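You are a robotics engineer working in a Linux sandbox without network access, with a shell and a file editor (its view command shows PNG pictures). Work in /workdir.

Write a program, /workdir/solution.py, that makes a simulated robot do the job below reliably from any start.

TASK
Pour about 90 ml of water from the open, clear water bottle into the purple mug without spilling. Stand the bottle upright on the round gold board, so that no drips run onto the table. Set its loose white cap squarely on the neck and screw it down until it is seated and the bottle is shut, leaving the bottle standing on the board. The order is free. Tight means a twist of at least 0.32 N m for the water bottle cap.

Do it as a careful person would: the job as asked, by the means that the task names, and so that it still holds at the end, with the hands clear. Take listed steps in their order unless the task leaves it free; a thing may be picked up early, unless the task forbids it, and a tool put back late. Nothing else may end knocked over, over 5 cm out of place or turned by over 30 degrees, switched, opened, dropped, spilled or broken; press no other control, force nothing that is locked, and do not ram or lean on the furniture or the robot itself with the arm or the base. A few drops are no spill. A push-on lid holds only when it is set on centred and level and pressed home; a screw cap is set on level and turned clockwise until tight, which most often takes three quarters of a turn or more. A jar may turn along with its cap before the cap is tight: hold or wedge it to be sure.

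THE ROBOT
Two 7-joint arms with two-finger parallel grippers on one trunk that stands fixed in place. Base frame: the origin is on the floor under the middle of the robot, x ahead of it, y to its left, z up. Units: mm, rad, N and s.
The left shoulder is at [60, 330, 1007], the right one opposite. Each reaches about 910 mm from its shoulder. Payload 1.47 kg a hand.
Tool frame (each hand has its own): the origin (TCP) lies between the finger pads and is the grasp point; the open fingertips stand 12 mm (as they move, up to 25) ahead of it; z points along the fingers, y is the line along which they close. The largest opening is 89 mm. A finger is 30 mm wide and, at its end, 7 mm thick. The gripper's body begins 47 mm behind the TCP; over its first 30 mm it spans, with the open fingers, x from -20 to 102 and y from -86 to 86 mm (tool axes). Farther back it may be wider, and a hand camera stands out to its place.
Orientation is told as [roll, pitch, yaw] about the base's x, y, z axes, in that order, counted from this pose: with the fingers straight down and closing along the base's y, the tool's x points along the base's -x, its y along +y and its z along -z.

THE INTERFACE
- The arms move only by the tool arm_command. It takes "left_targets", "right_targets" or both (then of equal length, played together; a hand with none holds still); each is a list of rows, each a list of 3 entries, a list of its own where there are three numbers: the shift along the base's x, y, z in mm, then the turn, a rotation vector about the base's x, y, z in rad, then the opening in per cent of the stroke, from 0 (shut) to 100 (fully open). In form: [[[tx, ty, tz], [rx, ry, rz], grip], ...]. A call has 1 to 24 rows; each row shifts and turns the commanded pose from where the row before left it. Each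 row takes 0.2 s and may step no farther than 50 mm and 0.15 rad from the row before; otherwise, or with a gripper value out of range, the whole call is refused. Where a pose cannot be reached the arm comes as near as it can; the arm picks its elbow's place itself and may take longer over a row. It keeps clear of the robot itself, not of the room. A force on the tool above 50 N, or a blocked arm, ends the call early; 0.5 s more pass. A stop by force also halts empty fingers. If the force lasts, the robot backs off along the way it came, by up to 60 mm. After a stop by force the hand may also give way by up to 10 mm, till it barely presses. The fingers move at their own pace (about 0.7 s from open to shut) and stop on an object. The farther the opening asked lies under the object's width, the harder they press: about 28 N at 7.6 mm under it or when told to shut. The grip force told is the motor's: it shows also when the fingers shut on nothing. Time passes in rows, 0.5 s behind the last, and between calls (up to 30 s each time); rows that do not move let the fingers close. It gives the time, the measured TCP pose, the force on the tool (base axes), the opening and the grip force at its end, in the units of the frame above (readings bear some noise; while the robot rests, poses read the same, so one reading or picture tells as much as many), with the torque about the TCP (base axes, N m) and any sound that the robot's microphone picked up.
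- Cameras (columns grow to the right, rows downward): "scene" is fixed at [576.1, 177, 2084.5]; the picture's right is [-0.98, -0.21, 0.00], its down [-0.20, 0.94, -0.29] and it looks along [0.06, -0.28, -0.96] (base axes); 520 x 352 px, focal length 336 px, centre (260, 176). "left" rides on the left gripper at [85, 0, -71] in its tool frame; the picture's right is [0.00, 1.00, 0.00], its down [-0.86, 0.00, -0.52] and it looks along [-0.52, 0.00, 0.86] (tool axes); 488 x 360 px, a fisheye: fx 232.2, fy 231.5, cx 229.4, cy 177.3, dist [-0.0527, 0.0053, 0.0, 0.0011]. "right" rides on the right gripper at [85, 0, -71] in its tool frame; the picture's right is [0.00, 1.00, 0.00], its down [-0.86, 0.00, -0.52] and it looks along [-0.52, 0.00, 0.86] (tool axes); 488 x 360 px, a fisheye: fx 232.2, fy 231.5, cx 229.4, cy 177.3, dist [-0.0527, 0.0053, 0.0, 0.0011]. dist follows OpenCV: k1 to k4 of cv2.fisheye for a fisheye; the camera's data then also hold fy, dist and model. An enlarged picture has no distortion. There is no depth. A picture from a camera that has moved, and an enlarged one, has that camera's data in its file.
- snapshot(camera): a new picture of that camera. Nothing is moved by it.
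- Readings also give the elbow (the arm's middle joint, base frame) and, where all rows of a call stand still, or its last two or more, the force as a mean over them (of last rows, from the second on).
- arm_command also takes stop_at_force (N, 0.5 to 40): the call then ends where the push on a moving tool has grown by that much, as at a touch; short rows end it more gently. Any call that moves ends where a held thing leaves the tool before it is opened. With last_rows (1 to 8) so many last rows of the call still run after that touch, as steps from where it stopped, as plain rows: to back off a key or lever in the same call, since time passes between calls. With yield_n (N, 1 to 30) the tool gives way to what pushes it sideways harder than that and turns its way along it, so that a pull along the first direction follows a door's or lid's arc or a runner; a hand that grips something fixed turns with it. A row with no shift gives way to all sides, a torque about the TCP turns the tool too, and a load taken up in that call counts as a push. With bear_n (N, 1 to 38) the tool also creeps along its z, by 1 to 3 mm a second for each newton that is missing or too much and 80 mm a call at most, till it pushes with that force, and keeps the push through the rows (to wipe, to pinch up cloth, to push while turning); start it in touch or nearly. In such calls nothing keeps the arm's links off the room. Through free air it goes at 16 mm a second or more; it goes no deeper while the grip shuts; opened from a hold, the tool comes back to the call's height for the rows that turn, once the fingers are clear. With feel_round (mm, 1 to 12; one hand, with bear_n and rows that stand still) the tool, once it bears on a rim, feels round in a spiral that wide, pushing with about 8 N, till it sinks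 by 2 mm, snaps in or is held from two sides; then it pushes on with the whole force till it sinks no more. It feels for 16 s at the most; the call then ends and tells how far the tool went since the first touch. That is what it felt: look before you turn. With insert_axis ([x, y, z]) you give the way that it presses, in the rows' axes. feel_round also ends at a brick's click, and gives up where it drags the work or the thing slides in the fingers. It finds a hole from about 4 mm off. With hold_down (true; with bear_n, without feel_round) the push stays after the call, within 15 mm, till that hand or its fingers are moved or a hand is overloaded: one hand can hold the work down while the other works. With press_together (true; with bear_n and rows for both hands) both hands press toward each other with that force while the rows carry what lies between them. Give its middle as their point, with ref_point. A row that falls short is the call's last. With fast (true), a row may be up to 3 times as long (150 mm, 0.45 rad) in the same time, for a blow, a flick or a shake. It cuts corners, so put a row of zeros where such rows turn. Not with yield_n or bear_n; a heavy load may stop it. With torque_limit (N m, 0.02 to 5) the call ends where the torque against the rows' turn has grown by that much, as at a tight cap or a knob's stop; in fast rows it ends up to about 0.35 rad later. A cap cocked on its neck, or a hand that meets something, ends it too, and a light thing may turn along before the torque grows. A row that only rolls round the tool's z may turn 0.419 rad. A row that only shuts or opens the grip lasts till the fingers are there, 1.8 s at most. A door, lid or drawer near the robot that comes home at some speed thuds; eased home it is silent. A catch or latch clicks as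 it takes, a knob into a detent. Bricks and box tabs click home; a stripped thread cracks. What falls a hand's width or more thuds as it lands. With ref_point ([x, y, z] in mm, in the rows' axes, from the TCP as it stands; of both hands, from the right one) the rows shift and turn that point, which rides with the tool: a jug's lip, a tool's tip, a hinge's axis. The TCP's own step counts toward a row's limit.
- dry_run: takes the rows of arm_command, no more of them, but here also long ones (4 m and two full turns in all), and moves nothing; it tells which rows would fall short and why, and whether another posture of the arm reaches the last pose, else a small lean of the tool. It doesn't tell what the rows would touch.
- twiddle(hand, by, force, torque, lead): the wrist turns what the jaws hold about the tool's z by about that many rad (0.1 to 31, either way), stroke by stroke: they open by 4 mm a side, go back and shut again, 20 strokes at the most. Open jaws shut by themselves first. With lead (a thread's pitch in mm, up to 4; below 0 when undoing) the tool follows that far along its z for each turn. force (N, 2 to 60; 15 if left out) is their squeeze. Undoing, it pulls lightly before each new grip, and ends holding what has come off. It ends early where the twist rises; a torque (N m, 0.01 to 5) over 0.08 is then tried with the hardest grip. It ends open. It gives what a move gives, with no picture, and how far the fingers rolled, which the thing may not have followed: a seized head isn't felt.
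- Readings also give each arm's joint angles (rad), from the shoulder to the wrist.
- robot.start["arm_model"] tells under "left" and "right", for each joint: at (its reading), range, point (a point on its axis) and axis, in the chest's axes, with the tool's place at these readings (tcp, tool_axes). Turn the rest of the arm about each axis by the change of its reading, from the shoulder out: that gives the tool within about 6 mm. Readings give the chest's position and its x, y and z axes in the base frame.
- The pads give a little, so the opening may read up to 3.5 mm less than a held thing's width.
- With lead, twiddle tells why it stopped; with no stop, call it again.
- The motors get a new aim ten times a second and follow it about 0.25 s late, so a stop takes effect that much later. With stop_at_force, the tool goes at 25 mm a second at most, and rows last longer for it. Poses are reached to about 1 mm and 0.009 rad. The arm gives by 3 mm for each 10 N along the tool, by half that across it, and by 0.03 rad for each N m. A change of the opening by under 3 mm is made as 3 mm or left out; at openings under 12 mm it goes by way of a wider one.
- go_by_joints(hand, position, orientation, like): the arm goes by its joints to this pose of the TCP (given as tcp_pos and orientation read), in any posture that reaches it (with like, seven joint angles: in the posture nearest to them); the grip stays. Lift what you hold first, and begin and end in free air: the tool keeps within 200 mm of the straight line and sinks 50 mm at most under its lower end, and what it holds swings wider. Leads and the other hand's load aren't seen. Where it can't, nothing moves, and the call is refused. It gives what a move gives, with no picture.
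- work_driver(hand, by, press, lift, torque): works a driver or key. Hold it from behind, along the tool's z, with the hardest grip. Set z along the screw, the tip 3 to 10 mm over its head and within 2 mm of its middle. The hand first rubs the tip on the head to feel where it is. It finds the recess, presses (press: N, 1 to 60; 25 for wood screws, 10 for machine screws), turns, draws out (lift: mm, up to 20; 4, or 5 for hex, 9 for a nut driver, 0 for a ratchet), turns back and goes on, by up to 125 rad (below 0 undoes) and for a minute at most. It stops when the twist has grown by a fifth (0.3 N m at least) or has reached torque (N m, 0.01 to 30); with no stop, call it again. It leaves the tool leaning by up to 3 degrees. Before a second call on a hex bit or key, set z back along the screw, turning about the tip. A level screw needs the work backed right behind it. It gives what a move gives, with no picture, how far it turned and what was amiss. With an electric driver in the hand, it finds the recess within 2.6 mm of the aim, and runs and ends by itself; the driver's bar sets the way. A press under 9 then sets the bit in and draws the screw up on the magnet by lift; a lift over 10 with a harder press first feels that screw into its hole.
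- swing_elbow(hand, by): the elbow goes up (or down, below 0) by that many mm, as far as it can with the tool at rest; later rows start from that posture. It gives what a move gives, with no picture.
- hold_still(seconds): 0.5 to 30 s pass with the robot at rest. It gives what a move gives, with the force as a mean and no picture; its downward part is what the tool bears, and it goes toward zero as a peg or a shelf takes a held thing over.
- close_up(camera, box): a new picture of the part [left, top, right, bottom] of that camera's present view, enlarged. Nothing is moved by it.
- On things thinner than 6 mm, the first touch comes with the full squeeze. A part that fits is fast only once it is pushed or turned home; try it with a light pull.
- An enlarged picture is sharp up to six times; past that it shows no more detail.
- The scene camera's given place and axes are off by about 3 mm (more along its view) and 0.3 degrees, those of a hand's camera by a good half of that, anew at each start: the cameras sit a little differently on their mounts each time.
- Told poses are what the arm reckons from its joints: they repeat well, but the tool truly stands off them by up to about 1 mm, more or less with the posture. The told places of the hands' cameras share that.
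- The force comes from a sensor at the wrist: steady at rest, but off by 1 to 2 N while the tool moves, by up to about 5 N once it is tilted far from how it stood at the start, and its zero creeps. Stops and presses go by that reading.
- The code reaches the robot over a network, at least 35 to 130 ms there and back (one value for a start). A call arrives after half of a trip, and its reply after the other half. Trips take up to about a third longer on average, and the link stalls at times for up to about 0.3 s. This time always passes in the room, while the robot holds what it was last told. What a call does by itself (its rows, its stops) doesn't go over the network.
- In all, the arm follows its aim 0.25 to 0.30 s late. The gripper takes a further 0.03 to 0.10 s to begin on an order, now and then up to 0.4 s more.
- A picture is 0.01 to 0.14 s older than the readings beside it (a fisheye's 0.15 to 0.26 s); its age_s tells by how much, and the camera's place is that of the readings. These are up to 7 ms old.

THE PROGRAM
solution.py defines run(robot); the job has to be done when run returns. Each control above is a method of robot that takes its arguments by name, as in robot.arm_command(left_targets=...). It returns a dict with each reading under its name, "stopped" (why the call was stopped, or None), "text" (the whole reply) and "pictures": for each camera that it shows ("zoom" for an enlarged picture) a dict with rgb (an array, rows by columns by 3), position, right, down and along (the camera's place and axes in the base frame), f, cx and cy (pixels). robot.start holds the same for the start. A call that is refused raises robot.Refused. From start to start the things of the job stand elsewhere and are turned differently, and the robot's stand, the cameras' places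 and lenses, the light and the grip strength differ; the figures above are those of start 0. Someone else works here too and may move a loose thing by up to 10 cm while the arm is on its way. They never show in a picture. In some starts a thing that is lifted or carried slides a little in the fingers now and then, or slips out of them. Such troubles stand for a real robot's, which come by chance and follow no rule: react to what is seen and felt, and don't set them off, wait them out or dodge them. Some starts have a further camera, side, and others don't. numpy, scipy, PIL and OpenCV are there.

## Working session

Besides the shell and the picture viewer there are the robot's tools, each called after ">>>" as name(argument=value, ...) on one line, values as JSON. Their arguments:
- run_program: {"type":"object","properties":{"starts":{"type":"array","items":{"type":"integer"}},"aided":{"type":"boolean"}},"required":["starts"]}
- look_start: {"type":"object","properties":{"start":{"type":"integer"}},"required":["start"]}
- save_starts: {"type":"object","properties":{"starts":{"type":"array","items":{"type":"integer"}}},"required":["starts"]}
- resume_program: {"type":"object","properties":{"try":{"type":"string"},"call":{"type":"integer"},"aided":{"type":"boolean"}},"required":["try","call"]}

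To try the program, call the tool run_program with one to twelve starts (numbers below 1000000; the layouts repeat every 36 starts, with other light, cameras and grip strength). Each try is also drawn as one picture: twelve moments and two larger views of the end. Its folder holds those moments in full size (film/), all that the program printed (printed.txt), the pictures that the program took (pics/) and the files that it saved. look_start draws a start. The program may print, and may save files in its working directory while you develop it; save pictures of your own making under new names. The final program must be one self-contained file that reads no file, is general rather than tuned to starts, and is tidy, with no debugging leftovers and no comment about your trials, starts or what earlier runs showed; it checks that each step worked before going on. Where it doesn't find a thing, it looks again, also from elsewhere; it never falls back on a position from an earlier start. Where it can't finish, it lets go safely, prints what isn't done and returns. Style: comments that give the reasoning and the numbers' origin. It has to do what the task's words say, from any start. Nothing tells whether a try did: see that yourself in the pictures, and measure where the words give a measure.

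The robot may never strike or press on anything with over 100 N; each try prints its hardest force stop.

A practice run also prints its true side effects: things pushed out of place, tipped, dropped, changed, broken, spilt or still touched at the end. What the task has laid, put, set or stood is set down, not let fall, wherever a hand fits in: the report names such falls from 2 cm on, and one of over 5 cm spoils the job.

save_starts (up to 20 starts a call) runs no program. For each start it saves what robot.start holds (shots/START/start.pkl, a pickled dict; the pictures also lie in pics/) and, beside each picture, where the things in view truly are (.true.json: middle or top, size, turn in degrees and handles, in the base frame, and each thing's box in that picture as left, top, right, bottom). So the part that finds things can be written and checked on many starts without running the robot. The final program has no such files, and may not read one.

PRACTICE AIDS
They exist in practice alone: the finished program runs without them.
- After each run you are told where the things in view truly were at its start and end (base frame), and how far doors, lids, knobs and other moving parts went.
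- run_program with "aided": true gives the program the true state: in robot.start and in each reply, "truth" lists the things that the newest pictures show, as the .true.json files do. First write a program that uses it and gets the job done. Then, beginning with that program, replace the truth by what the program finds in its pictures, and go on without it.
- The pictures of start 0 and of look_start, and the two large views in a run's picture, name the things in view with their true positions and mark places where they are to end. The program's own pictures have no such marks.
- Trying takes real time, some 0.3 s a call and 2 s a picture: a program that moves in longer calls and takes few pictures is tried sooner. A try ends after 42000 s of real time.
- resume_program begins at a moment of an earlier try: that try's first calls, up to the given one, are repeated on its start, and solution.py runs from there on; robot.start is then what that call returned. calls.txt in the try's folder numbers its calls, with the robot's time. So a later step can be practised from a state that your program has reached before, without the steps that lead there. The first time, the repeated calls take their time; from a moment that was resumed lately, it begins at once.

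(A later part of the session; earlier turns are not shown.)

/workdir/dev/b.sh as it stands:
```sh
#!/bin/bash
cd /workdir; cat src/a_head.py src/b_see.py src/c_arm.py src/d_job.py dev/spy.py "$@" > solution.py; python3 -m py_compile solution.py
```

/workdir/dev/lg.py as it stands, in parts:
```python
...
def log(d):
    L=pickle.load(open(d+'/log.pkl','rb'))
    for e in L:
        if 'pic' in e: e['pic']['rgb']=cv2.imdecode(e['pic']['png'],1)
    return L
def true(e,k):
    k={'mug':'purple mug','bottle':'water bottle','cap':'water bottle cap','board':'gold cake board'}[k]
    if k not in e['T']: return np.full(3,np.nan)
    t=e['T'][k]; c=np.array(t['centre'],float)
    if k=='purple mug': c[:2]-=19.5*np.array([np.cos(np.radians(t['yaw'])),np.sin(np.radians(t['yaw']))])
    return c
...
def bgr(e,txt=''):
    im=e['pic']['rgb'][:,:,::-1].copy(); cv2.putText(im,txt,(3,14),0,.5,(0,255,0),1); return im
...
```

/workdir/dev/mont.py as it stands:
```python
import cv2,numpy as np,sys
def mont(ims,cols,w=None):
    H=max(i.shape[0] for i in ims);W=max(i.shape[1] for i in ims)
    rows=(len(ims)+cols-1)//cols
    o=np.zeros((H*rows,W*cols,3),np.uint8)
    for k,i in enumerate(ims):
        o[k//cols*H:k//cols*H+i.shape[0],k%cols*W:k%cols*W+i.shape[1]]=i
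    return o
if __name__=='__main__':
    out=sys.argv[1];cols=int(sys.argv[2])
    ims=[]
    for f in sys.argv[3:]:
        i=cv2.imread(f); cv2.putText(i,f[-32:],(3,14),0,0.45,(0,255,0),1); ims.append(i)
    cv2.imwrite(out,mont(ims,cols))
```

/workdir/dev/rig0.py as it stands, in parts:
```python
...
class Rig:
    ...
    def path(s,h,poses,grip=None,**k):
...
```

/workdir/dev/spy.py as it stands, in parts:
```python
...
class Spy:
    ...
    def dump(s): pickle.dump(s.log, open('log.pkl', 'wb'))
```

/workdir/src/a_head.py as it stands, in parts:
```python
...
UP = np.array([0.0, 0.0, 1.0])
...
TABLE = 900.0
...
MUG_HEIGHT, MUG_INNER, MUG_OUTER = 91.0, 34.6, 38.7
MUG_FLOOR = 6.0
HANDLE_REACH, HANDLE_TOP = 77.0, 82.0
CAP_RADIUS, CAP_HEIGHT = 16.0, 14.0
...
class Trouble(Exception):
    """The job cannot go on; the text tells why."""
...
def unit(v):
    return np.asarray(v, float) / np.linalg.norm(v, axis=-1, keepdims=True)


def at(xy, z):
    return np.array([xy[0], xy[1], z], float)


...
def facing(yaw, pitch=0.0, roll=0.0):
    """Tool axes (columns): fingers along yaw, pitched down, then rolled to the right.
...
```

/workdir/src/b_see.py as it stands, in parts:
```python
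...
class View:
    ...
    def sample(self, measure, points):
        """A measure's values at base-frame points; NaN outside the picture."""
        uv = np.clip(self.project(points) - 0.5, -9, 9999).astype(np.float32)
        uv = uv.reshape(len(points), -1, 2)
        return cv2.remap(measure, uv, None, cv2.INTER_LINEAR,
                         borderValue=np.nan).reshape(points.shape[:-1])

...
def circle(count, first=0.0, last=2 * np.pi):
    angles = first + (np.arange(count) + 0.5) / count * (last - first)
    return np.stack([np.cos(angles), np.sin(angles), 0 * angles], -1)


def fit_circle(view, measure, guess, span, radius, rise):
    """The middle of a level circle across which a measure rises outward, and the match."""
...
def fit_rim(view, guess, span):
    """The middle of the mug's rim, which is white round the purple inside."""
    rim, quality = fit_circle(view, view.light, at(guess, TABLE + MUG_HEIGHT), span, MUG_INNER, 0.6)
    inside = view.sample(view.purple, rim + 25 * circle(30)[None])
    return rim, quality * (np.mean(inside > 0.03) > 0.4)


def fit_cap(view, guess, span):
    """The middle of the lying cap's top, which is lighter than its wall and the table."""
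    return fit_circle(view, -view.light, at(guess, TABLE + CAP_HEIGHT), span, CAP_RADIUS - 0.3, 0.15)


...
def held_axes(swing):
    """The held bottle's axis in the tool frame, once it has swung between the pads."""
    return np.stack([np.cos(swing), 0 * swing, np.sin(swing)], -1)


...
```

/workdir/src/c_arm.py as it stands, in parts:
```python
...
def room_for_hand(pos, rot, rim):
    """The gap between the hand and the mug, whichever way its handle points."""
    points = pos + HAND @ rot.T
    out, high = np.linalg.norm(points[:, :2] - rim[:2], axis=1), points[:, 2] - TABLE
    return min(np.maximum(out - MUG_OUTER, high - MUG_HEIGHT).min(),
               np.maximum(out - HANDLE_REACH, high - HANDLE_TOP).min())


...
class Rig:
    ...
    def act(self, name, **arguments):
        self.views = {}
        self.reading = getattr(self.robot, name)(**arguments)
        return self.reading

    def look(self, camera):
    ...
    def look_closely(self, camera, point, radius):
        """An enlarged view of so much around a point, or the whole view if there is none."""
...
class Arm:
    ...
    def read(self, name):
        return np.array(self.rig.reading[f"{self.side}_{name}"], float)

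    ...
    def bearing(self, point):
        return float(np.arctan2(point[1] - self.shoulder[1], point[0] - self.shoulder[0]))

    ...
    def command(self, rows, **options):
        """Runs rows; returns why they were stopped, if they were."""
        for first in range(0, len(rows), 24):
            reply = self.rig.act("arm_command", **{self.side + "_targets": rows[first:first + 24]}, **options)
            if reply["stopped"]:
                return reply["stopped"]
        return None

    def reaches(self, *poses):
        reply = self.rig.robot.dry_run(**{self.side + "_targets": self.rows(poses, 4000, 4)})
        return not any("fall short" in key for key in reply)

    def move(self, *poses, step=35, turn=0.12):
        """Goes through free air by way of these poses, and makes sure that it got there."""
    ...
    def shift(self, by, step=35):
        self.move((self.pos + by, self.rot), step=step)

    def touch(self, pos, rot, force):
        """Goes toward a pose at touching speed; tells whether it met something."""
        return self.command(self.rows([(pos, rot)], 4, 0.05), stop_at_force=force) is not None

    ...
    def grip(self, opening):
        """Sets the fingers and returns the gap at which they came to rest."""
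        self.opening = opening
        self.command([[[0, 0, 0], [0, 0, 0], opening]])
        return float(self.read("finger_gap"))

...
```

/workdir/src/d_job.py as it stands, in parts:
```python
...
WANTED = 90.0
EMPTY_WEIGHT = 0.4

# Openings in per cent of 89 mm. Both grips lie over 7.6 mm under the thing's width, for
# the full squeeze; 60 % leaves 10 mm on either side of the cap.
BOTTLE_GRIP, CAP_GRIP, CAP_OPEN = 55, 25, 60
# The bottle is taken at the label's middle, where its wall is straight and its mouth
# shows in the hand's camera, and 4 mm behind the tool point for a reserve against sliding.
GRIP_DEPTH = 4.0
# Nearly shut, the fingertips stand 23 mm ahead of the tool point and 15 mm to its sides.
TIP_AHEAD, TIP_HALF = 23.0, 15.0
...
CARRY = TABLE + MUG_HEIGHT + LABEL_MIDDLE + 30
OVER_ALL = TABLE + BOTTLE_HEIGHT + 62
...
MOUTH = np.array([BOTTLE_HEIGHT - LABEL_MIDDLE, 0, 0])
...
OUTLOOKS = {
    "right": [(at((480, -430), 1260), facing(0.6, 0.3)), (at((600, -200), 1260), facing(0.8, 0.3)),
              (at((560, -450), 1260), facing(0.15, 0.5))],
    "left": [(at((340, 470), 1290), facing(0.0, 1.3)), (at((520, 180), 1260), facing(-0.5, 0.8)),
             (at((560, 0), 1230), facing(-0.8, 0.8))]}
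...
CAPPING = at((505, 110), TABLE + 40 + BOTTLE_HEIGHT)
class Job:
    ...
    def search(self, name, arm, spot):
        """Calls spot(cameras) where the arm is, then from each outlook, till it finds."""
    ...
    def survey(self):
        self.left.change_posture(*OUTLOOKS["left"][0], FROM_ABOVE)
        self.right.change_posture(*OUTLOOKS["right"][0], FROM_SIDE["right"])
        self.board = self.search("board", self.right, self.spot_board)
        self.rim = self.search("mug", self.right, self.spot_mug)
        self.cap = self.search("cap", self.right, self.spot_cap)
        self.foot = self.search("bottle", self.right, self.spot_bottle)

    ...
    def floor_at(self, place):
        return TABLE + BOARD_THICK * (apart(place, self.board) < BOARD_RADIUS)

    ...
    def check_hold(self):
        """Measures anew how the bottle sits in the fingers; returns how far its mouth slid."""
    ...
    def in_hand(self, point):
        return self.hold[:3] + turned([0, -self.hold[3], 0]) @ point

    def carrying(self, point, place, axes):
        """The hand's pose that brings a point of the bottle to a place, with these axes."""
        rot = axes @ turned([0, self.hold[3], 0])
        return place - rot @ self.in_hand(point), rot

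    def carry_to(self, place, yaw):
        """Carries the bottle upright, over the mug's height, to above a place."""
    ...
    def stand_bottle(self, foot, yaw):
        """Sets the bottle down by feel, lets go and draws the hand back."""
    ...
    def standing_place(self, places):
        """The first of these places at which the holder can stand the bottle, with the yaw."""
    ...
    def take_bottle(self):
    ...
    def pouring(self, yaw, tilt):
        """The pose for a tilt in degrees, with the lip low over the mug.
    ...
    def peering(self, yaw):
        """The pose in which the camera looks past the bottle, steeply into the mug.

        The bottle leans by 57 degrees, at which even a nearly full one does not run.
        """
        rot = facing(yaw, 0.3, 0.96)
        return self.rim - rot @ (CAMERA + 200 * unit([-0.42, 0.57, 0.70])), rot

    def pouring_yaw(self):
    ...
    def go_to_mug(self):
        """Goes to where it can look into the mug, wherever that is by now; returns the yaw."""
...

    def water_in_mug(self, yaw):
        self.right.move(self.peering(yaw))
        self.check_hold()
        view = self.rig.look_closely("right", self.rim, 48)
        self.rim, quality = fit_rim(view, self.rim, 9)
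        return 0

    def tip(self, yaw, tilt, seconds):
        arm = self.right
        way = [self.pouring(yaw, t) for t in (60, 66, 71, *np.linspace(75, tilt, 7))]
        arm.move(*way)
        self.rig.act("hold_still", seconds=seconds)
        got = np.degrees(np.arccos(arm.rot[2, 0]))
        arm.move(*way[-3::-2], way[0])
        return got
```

View /workdir/dev/m1.png

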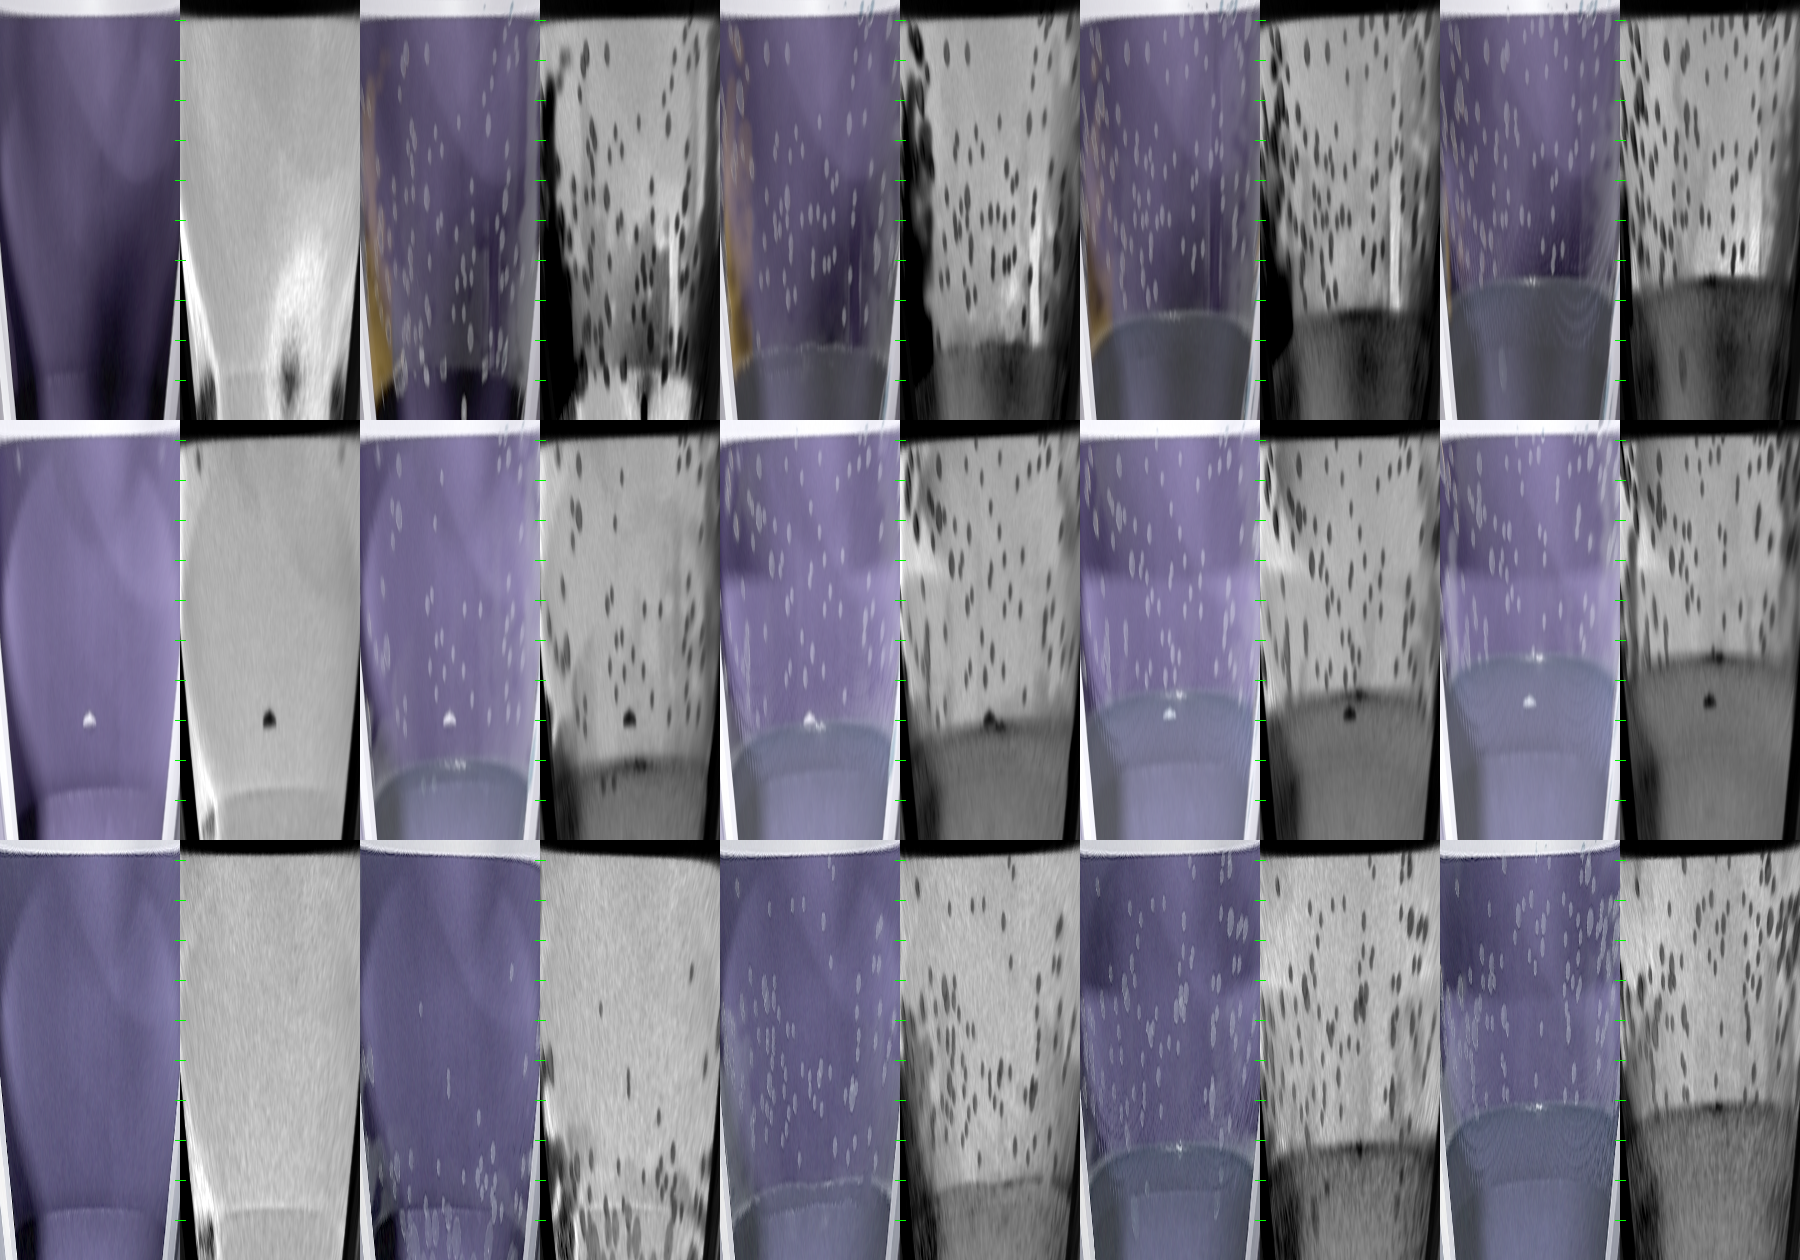

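```bash
cd /workdir && python3 - <<'E'
p='src/b_see.py'; s=open(p).read()
s=s.replace('''def fit_cap(view, guess, span):
    """The middle of the lying cap's top, which is lighter than its wall and the table."""
    return fit_circle(view, -view.light, at(guess, TABLE + CAP_HEIGHT), span, CAP_RADIUS - 0.3, 0.15)
''','''def water_line(view, rim):
    """The height at which the mug's far wall turns from purple to the water's grey, or None.

    Drops on the wall are grey, too, so each height counts by its more purple part.
    """
    far = np.arctan2(*(rim - view.position)[1::-1])
    heights = np.arange(-4, 75, 0.25)
    wall = at(rim, TABLE) + MUG_INNER * circle(40, far - 0.55, far + 0.55) + heights[:, None, None] * UP
    purple = np.percentile(np.nan_to_num(view.sample(view.purple, wall)), 65, axis=1)
    rise = np.correlate(purple, np.repeat([-1, 1], 12) / 12, "valid") / np.median(purple[-60:])
    return heights[rise.argmax() + 12] if rise.max() > 0.15 else None


def fit_cap(view, guess, span, floor=TABLE):
    """The middle of the lying cap's top, which is lighter than its wall and the table."""
    return fit_circle(view, -view.light, at(guess, floor + CAP_HEIGHT), span, CAP_RADIUS - 0.3, 0.15)
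''')
open(p,'w').write(s)

p='src/d_job.py'; s=open(p).read()
s=s.replace('''EMPTY_WEIGHT = 0.4
''','''EMPTY_WEIGHT = 0.4
ML_PER_MM = 3.4

# What stays in the bottle after 6 s at a tilt in degrees: reckoned from its shape, plus
# the 1.9 degrees of head that the stream needs to keep running.
TILTS = np.arange(76, 99, 2) + 1.9
STAYS = np.array([388, 364, 330, 291, 248, 205, 161, 120, 82, 49, 25, 10])
''')
s=s[:s.index('    def water_in_mug')]+'''    def water_in_mug(self, yaw):
        self.right.move(self.peering(yaw))
        self.check_hold()
        view = self.rig.look_closely("right", self.rim, 48)
        self.rim, quality = fit_rim(view, self.rim, 9)
        line = water_line(view, self.rim)
        print('line', line, round(quality, 2))
        return 0.0 if line is None else max(line - MUG_FLOOR, 0) * ML_PER_MM

    def tip(self, yaw, tilt):
        """Holds the bottle at a tilt over the mug for 6 s; returns the tilt that it had."""
        arm = self.right
        arm.move(*(self.pouring(yaw, t) for t in (60, 66)))
        self.rig.look("right")
        way = [self.pouring(yaw, t) for t in (60, 66, 71, *np.linspace(75, tilt - 1.5, 7))]
        arm.move(*way[2:])
        arm.move(self.pouring(yaw, tilt))
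        self.rig.act("hold_still", seconds=5)
        had = np.degrees(np.arccos((arm.rot @ held_axes(self.hold[3]))[2]))
        arm.move(*way[-2::-2], way[0])
        return had

    def pour(self):
        yaw, poured = self.go_to_mug(), 0.0
        self.water_in_mug(yaw)
        for _ in range(9):
            missing = WANTED - poured
            aim = min(missing, 45) if missing < 25 or poured < 10 else missing - 6
            tilt = np.interp(aim - self.content, -STAYS, TILTS)
            had = self.tip(yaw, tilt)
            poured = self.water_in_mug(yaw)
            print('aim', round(aim), 'tilt', round(tilt, 2), round(had, 2), 'poured', round(poured))
            if poured > WANTED - 5:
                return
            self.content = np.interp(had, TILTS, STAYS)
        raise Trouble("the water does not come")

    # ---- the cap

    def cap_grip(self, yaw, lean):
        """The pose for taking the cap, with the fingertips' lower corner 3 mm over the table.

        The more the hand leans, the nearer that corner the cap has to lie to be well held.
        """
        rot = facing(yaw, np.pi / 2 - lean)
        beyond = np.clip(2.5 / np.tan(lean + 1e-6), 5, TIP_HALF)
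        corner = at(self.cap - beyond * facing(yaw)[:, 2], self.floor_at(self.cap) + 3)
        return corner - rot @ [-TIP_HALF, 0, TIP_AHEAD], rot

    def cap_way(self, yaw, lean):
        """The poses of the first look, of the second look, and of the grip."""
        pos, rot = self.cap_grip(yaw, lean)
        inward = -facing(yaw)[:, 2]
        return [(pos + 110 * UP + 50 * inward, rot), (pos + 30 * UP + 5 * inward, rot), (pos, rot)]

    def cap_approach(self):
        """The most upright hand that reaches the cap and clears the mug, as yaw and lean."""
        arm = self.left
        for lean in np.radians([0, 12, 24, 36, 48]):
            for offset in (0, 0.4, -0.4, 0.8, -0.8, 1.2, -1.2):
                yaw = arm.bearing(self.cap) + offset
                way = self.cap_way(yaw, lean)
                if all(room_for_hand(*pose, self.rim) > 10 for pose in way):
                    if arm.reaches(*way, (way[1][0] + 15 * facing(yaw)[:, 2], way[1][1])):
                        return yaw, lean
                    break
        raise Trouble("the cap is out of reach")

    def cap_is_there(self):
        view = self.rig.look_closely("left", self.cap, 45)
        cap, quality = fit_cap(view, self.cap, 18, self.floor_at(self.cap))
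        print('cap', cap - self.cap, round(quality, 2))
        if quality > 0.6:
            self.cap = cap
        return quality > 0.6

    def grasp_cap(self):
        arm = self.left
        yaw, lean = self.cap_approach()
        arm.opening = CAP_OPEN
        for stage in (0, 1):
            arm.move(self.cap_way(yaw, lean)[stage])
            if not self.cap_is_there():
                arm.move(self.cap_way(yaw, lean)[0])
                return False
        arm.move(*self.cap_way(yaw, lean)[1:], step=10)
        gap = arm.grip(CAP_GRIP)
        print('lean', np.degrees(lean), 'gap', gap)
        if not 27 < gap < 35:
            arm.grip(CAP_OPEN)
            arm.move(*self.cap_way(yaw, lean)[1::-1])
            return False
        self.rig.look_closely("left", self.cap, 30)
        top = arm.rot.T @ (self.cap - arm.pos)
        self.cap_hold, self.has_cap = np.array([top[0], 0, top[2], lean]), True
        arm.move(*self.cap_way(yaw, lean)[1::-1])
        return True

    def take_cap(self):
        for _ in range(5):
            if self.grasp_cap():
                return
            self.cap = self.search("cap", self.left, self.spot_cap)
        raise Trouble("the cap could not be taken")

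    def bringing_cap(self, top):
        """The left hand's pose that holds the cap level, with its top at a place."""
        rot = facing(self.left.bearing(CAPPING), np.pi / 2 - self.cap_hold[3])
        return top - rot @ self.cap_hold[:3], rot

    def mouth(self):
        return self.right.pos + self.right.rot @ self.in_hand(MOUTH)

    def cap_top(self):
        return self.left.pos + self.left.rot @ self.cap_hold[:3]

    def set_cap_on(self):
        left, right = self.left, self.right
        left.move(self.bringing_cap(CAPPING + 60 * UP))
        yaw = right.bearing(CAPPING) + 0.45
        self.carry_to(CAPPING - 150 * facing(yaw)[:, 2], yaw)
        right.move(self.carrying(MOUTH, CAPPING - 150 * facing(yaw)[:, 2], facing(yaw)),
                   self.carrying(MOUTH, CAPPING, facing(yaw)))
        self.check_hold()
        self.rig.look_closely("left", self.cap_top(), 30)
        self.rig.look_closely("left", self.mouth(), 45)
        left.move(self.bringing_cap(self.mouth() + (CAP_HEIGHT + 7) * UP), step=15)
        self.rig.look_closely("left", self.mouth(), 40)
        self.rig.look_closely("right", self.mouth(), 30)
        hit = left.touch(*self.bringing_cap(self.mouth()), 4)
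        over = self.cap_top() - self.mouth(); print('touch', hit, over)
        if over[2] > 9:
            left.command([[[0, 0, 0], [0, 0, 0], left.opening]] * 2, bear_n=8, feel_round=5, insert_axis=[0, 0, -1])
            over = self.cap_top() - self.mouth(); print('felt', over, self.rig.reading['stopped'])
        self.rig.look_closely("right", self.mouth(), 30)
        top = self.cap_top()
        left.grip(50)
        self.has_cap = False
        return top

    def screw_cap_down(self, top):
        left = self.left
        rot = facing(left.bearing(CAPPING), np.pi / 2)
        left.move((top + (TIP_AHEAD - 10) * UP, rot))
        self.rig.look_closely("right", self.mouth(), 30)
        reply = self.rig.act("twiddle", hand="left", by=9, force=20, torque=0.42, lead=2.7)
        print('twiddle', reply['fingers rolled'], reply['strokes'], reply['stopped'])
        left.opening = 50
        left.shift(45 * UP, step=15)
        left.move(OUTLOOKS["left"][0])
        self.rig.look_closely("right", self.mouth(), 30)

    def stand_on_board(self):
        arm = self.right
        inward = unit(at(arm.shoulder - self.board, 0))
        self.stand_bottle(*self.standing_place(self.board + inward * off for off in range(0, 80, 15)))
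        arm.move((at(arm.pos - 80 * arm.rot[:, 2], OVER_ALL), arm.rot))
'''
open(p,'w').write(s)
s=open('src/a_head.py').read().replace('MUG_FLOOR = 6.0','MUG_FLOOR = 3.0'); open('src/a_head.py','w').write(s)
E
cat > dev/x2.py <<'E'
def run(robot):
    S = Spy(robot); j = Job(S); t0=time.time()
    try:
        j.survey()
        print('err', *[(k, (p - S.true(k))[:2]) for k, p in (('board', j.board), ('mug', j.rim), ('cap', j.cap), ('bottle', j.foot))])
        j.take_bottle(); print('content', round(j.content), j.hold, j.bias, 't', S.last['t'])
        j.pour()
        r = j.right
        yaw = j.pouring_yaw(); pk = j.peering(yaw); r.move((at(pk[0], CARRY), pk[1]), (at(pk[0], CARRY), facing(yaw)))
        j.carry_to((560, -450), 0.3)
        j.take_cap()
        j.screw_cap_down(j.set_cap_on())
        j.stand_on_board(); print('t', S.last['t'])
    except Trouble as e: print('TROUBLE', e)
    finally: S.dump()
E
dev/b.sh dev/x2.py
```

```text
(no output)
```

>>> run_program(starts=[0,1,2,35], aided=true)

```text
start 0: the program ran to its end; ended at 165 s after 107 calls; force stops 0; side effects: none; picture: runs/013_start0/film.png
truly, at the start (base frame, mm): water bottle middle [520.0, 235.0, 1006.0], turned -71.0 degrees; purple mug middle [606.0, -446.0, 946.0], turned -161.0 degrees; gold cake board middle [867.0, -63.0, 901.0], turned 20.0 degrees; water bottle cap middle [588.0, -118.0, 907.0], turned 0.0 degrees
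truly, at the end (base frame, mm): water bottle middle [869.0, -68.0, 1009.0], turned -119.0 degrees; purple mug middle [606.0, -446.0, 946.0], turned -160.0 degrees; gold cake board middle [867.0, -63.0, 901.0], turned 20.0 degrees; water bottle cap middle [869.0, -68.0, 1110.0], turned 78.0 degrees; shaker lid middle [335.0, 780.0, 1093.0], turned 0.0 degrees; shaker cup middle [335.0, 780.0, 1005.0], turned 0.0 degrees
truly, parts that move: gas lighter trigger slides from 0 (shut) to 6 (open) mm: -0 at the start, -0 to -0 on the way, -0 at the end
err ('board', array([ 1., -5.])) ('mug', array([-1. , -2.5])) ('cap', array([-1.1, -4.3])) ('bottle', array([-0.8, -7. ]))
content 199 [ 0.5  0.  -2.3  0. ] [-2.8  0.3  0.  -0. ] t 19.8
line None 0.9
line 16.75 0.88
aim 45 tilt 90.25 90.0 poured 47
line 27.0 0.86
aim 37 tilt 91.82 91.84 poured 82
line 30.75 0.87
aim 8 tilt 92.27 92.06 poured 94
cap [1.1 3.9 0. ] 0.98
cap [-0.2 -0.2  0. ] 0.97
lean 12.000000000000002 gap 31.9
touch True [-0.1  1.1 11.5]
felt [ 0.7 -0.1  3.2] stopped in row 2 (left hand): it sank and bears again, or is held from two sides; the commanded pose is now the measured one
twiddle 4.677 4 the twist at the wrist rose to the torque asked for
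t 165.2

start 1: the program ran to its end; ended at 154 s after 106 calls; force stops 0; side effects: none; picture: runs/013_start1/film.png
truly, at the start (base frame, mm): water bottle middle [531.0, 107.0, 1006.0], turned 34.0 degrees; purple mug middle [799.0, -344.0, 946.0], turned -171.0 degrees; gold cake board middle [794.0, 57.0, 901.0], turned 174.0 degrees
truly, at the end (base frame, mm): water bottle middle [795.0, 55.0, 1009.0], turned 20.0 degrees; purple mug middle [799.0, -344.0, 946.0], turned -171.0 degrees; gold cake board middle [794.0, 57.0, 901.0], turned 174.0 degrees; water bottle cap middle [795.0, 55.0, 1110.0], turned 90.0 degrees; shaker lid middle [335.0, 780.0, 1093.0], turned 0.0 degrees; shaker cup middle [335.0, 780.0, 1005.0], turned 0.0 degrees
truly, parts that move: gas lighter trigger slides from 0 (shut) to 6 (open) mm: -0 at the start, -0 to -0 on the way, -0 at the end
err ('board', array([ 2., -1.])) ('mug', array([-0.8, -2.7])) ('cap', array([nan, nan])) ('bottle', array([ 2.4, -0.9]))
content 240 [-1.   0.  -1.2  0. ] [-2.   0.2  0.  -0. ] t 20.1
line None 0.92
line 15.5 0.89
aim 45 tilt 88.37 88.91 poured 42
line 27.25 0.9
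aim 42 tilt 90.86 90.92 poured 82
line 31.0 0.89
aim 8 tilt 91.29 90.97 poured 95
cap [-2.1  1.9  0. ] 0.98
cap [ 0.4 -0.4  0. ] 0.98
lean 12.000000000000002 gap 32.1
touch True [-0.  -0.6  5.7]
twiddle 4.66 4 the twist at the wrist rose to the torque asked for
t 153.9

start 2: the program ran to its end; ended at 152 s after 107 calls; force stops 0; side effects: none; picture: runs/013_start2/film.png
truly, at the start (base frame, mm): water bottle middle [539.0, 257.0, 1006.0], turned -109.0 degrees; purple mug middle [633.0, -466.0, 946.0], turned 18.0 degrees; gold cake board middle [859.0, -53.0, 901.0], turned -7.0 degrees; water bottle cap middle [588.0, -118.0, 907.0], turned 0.0 degrees
truly, at the end (base frame, mm): water bottle middle [854.0, -57.0, 1009.0], turned -137.0 degrees; purple mug middle [633.0, -466.0, 946.0], turned 18.0 degrees; gold cake board middle [859.0, -53.0, 901.0], turned -7.0 degrees; water bottle cap middle [854.0, -57.0, 1110.0], turned 84.0 degrees; shaker lid middle [335.0, 780.0, 1093.0], turned 0.0 degrees; shaker cup middle [335.0, 780.0, 1005.0], turned 0.0 degrees
truly, parts that move: gas lighter trigger slides from 0 (shut) to 6 (open) mm: -0 at the start, -0 to -0 on the way, -0 at the end
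err ('board', array([-3., -3.])) ('mug', array([-1.5,  0.8])) ('cap', array([-2.8, -0.6])) ('bottle', array([-2.,  1.]))
content 204 [-0.3  0.   0.2  0. ] [-3.1  0.2  0.  -0. ] t 19.2
line None 0.88
line 18.25 0.85
aim 45 tilt 90.0 89.71 poured 52
line 26.0 0.83
aim 32 tilt 91.27 90.97 poured 78
line 30.0 0.82
aim 12 tilt 91.55 91.6 poured 92
cap [2.4 0.9 0. ] 0.98
cap [ 0.4 -0.2  0. ] 0.97
lean 12.000000000000002 gap 32.0
touch True [ 0.1 -0.2 13.8]
felt [-0.7 -1.6  5.3] stopped in row 2 (left hand): it sank and bears again, or is held from two sides; the commanded pose is now the measured one
twiddle 4.59 4 the twist at the wrist rose to the torque asked for
t 151.8

start 35: the program ran to its end; ended at 153 s after 99 calls; force stops 0; side effects: none; picture: runs/013_start35/film.png
truly, at the start (base frame, mm): water bottle middle [613.0, 259.0, 1006.0], turned -52.0 degrees; purple mug middle [696.0, -367.0, 946.0], turned 133.0 degrees; gold cake board middle [802.0, -72.0, 901.0], turned -172.0 degrees; water bottle cap middle [638.0, -168.0, 907.0], turned 0.0 degrees
truly, at the end (base frame, mm): water bottle middle [799.0, -78.0, 1009.0], turned -84.0 degrees; purple mug middle [696.0, -367.0, 946.0], turned 133.0 degrees; gold cake board middle [802.0, -72.0, 901.0], turned -173.0 degrees; water bottle cap middle [799.0, -78.0, 1110.0], turned 88.0 degrees; shaker lid middle [385.0, 730.0, 1093.0], turned 0.0 degrees; shaker cup middle [385.0, 730.0, 1005.0], turned 0.0 degrees
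truly, parts that move: gas lighter trigger slides from 0 (shut) to 6 (open) mm: -0 at the start, -0 to -0 on the way, -0 at the end
err ('board', array([-2., -4.])) ('mug', array([-1.3, -0.1])) ('cap', array([-1.4, -1.2])) ('bottle', array([-1.1, -0.6]))
content 268 [ 0.   0.  -0.9  0. ] [-1.6 -0.5  0.  -0. ] t 22.3
line None 0.91
line 21.75 0.89
aim 45 tilt 87.06 87.31 poured 64
line 28.25 0.87
aim 20 tilt 88.24 88.23 poured 86
cap [0.  0.9 0. ] 0.97
cap [ 0.4 -0.8  0. ] 0.98
lean 24.000000000000004 gap 32.0
touch True [ 0.6  0.1 13.5]
felt [-1.7 -4.3  4.3] stopped in row 2 (left hand): it sank and bears again, or is held from two sides; the commanded pose is now the measured one
twiddle 4.608 4 the twist at the wrist rose to the torque asked for
t 153.1
```

View /workdir/runs/013_start35/film.png

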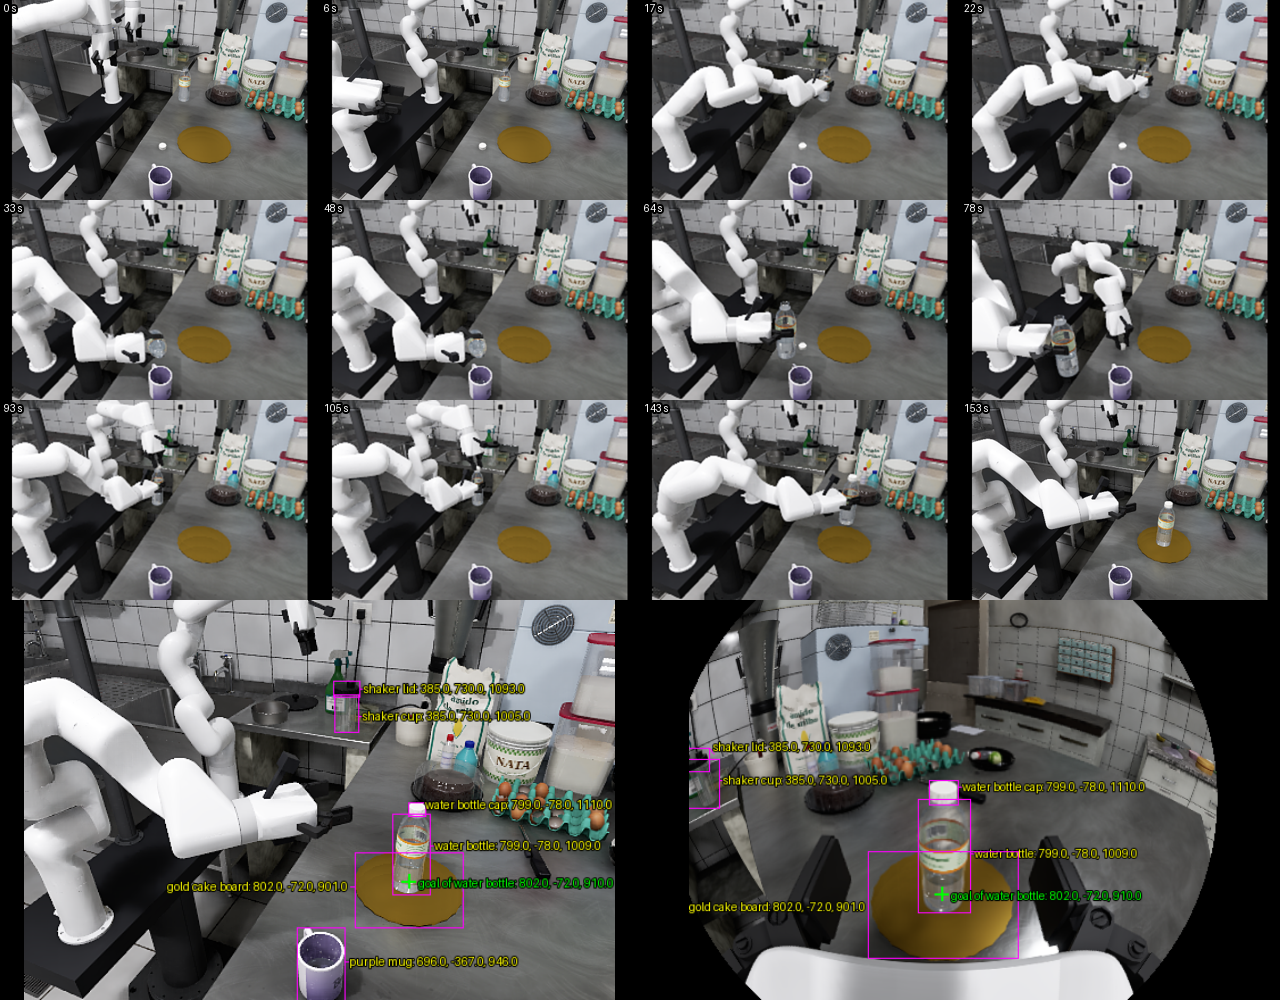

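```bash
cd /workdir && cat > dev/w2.py <<'E'
import sys; sys.path.insert(0,'/workdir/dev')
from lg import *
ims=[]
for s in (0,1,2,35):
    L=log(f'runs/013_start{s}'); n=0
    for i,e in enumerate(L):
        if e['name']=='close_up' and ({'set_cap_on','screw_cap_down'}&set(e['stack']) or e['stack'][1]=='grasp_cap'):
            im=bgr(e,f'{s} {i}'); ims.append(cv2.resize(im,(240,240),interpolation=cv2.INTER_AREA)); n+=1
    print(n)
cv2.imwrite('dev/m1.png',mont(ims,n))
E
python3 dev/w2.py
```

```text
8
8
8
8
```

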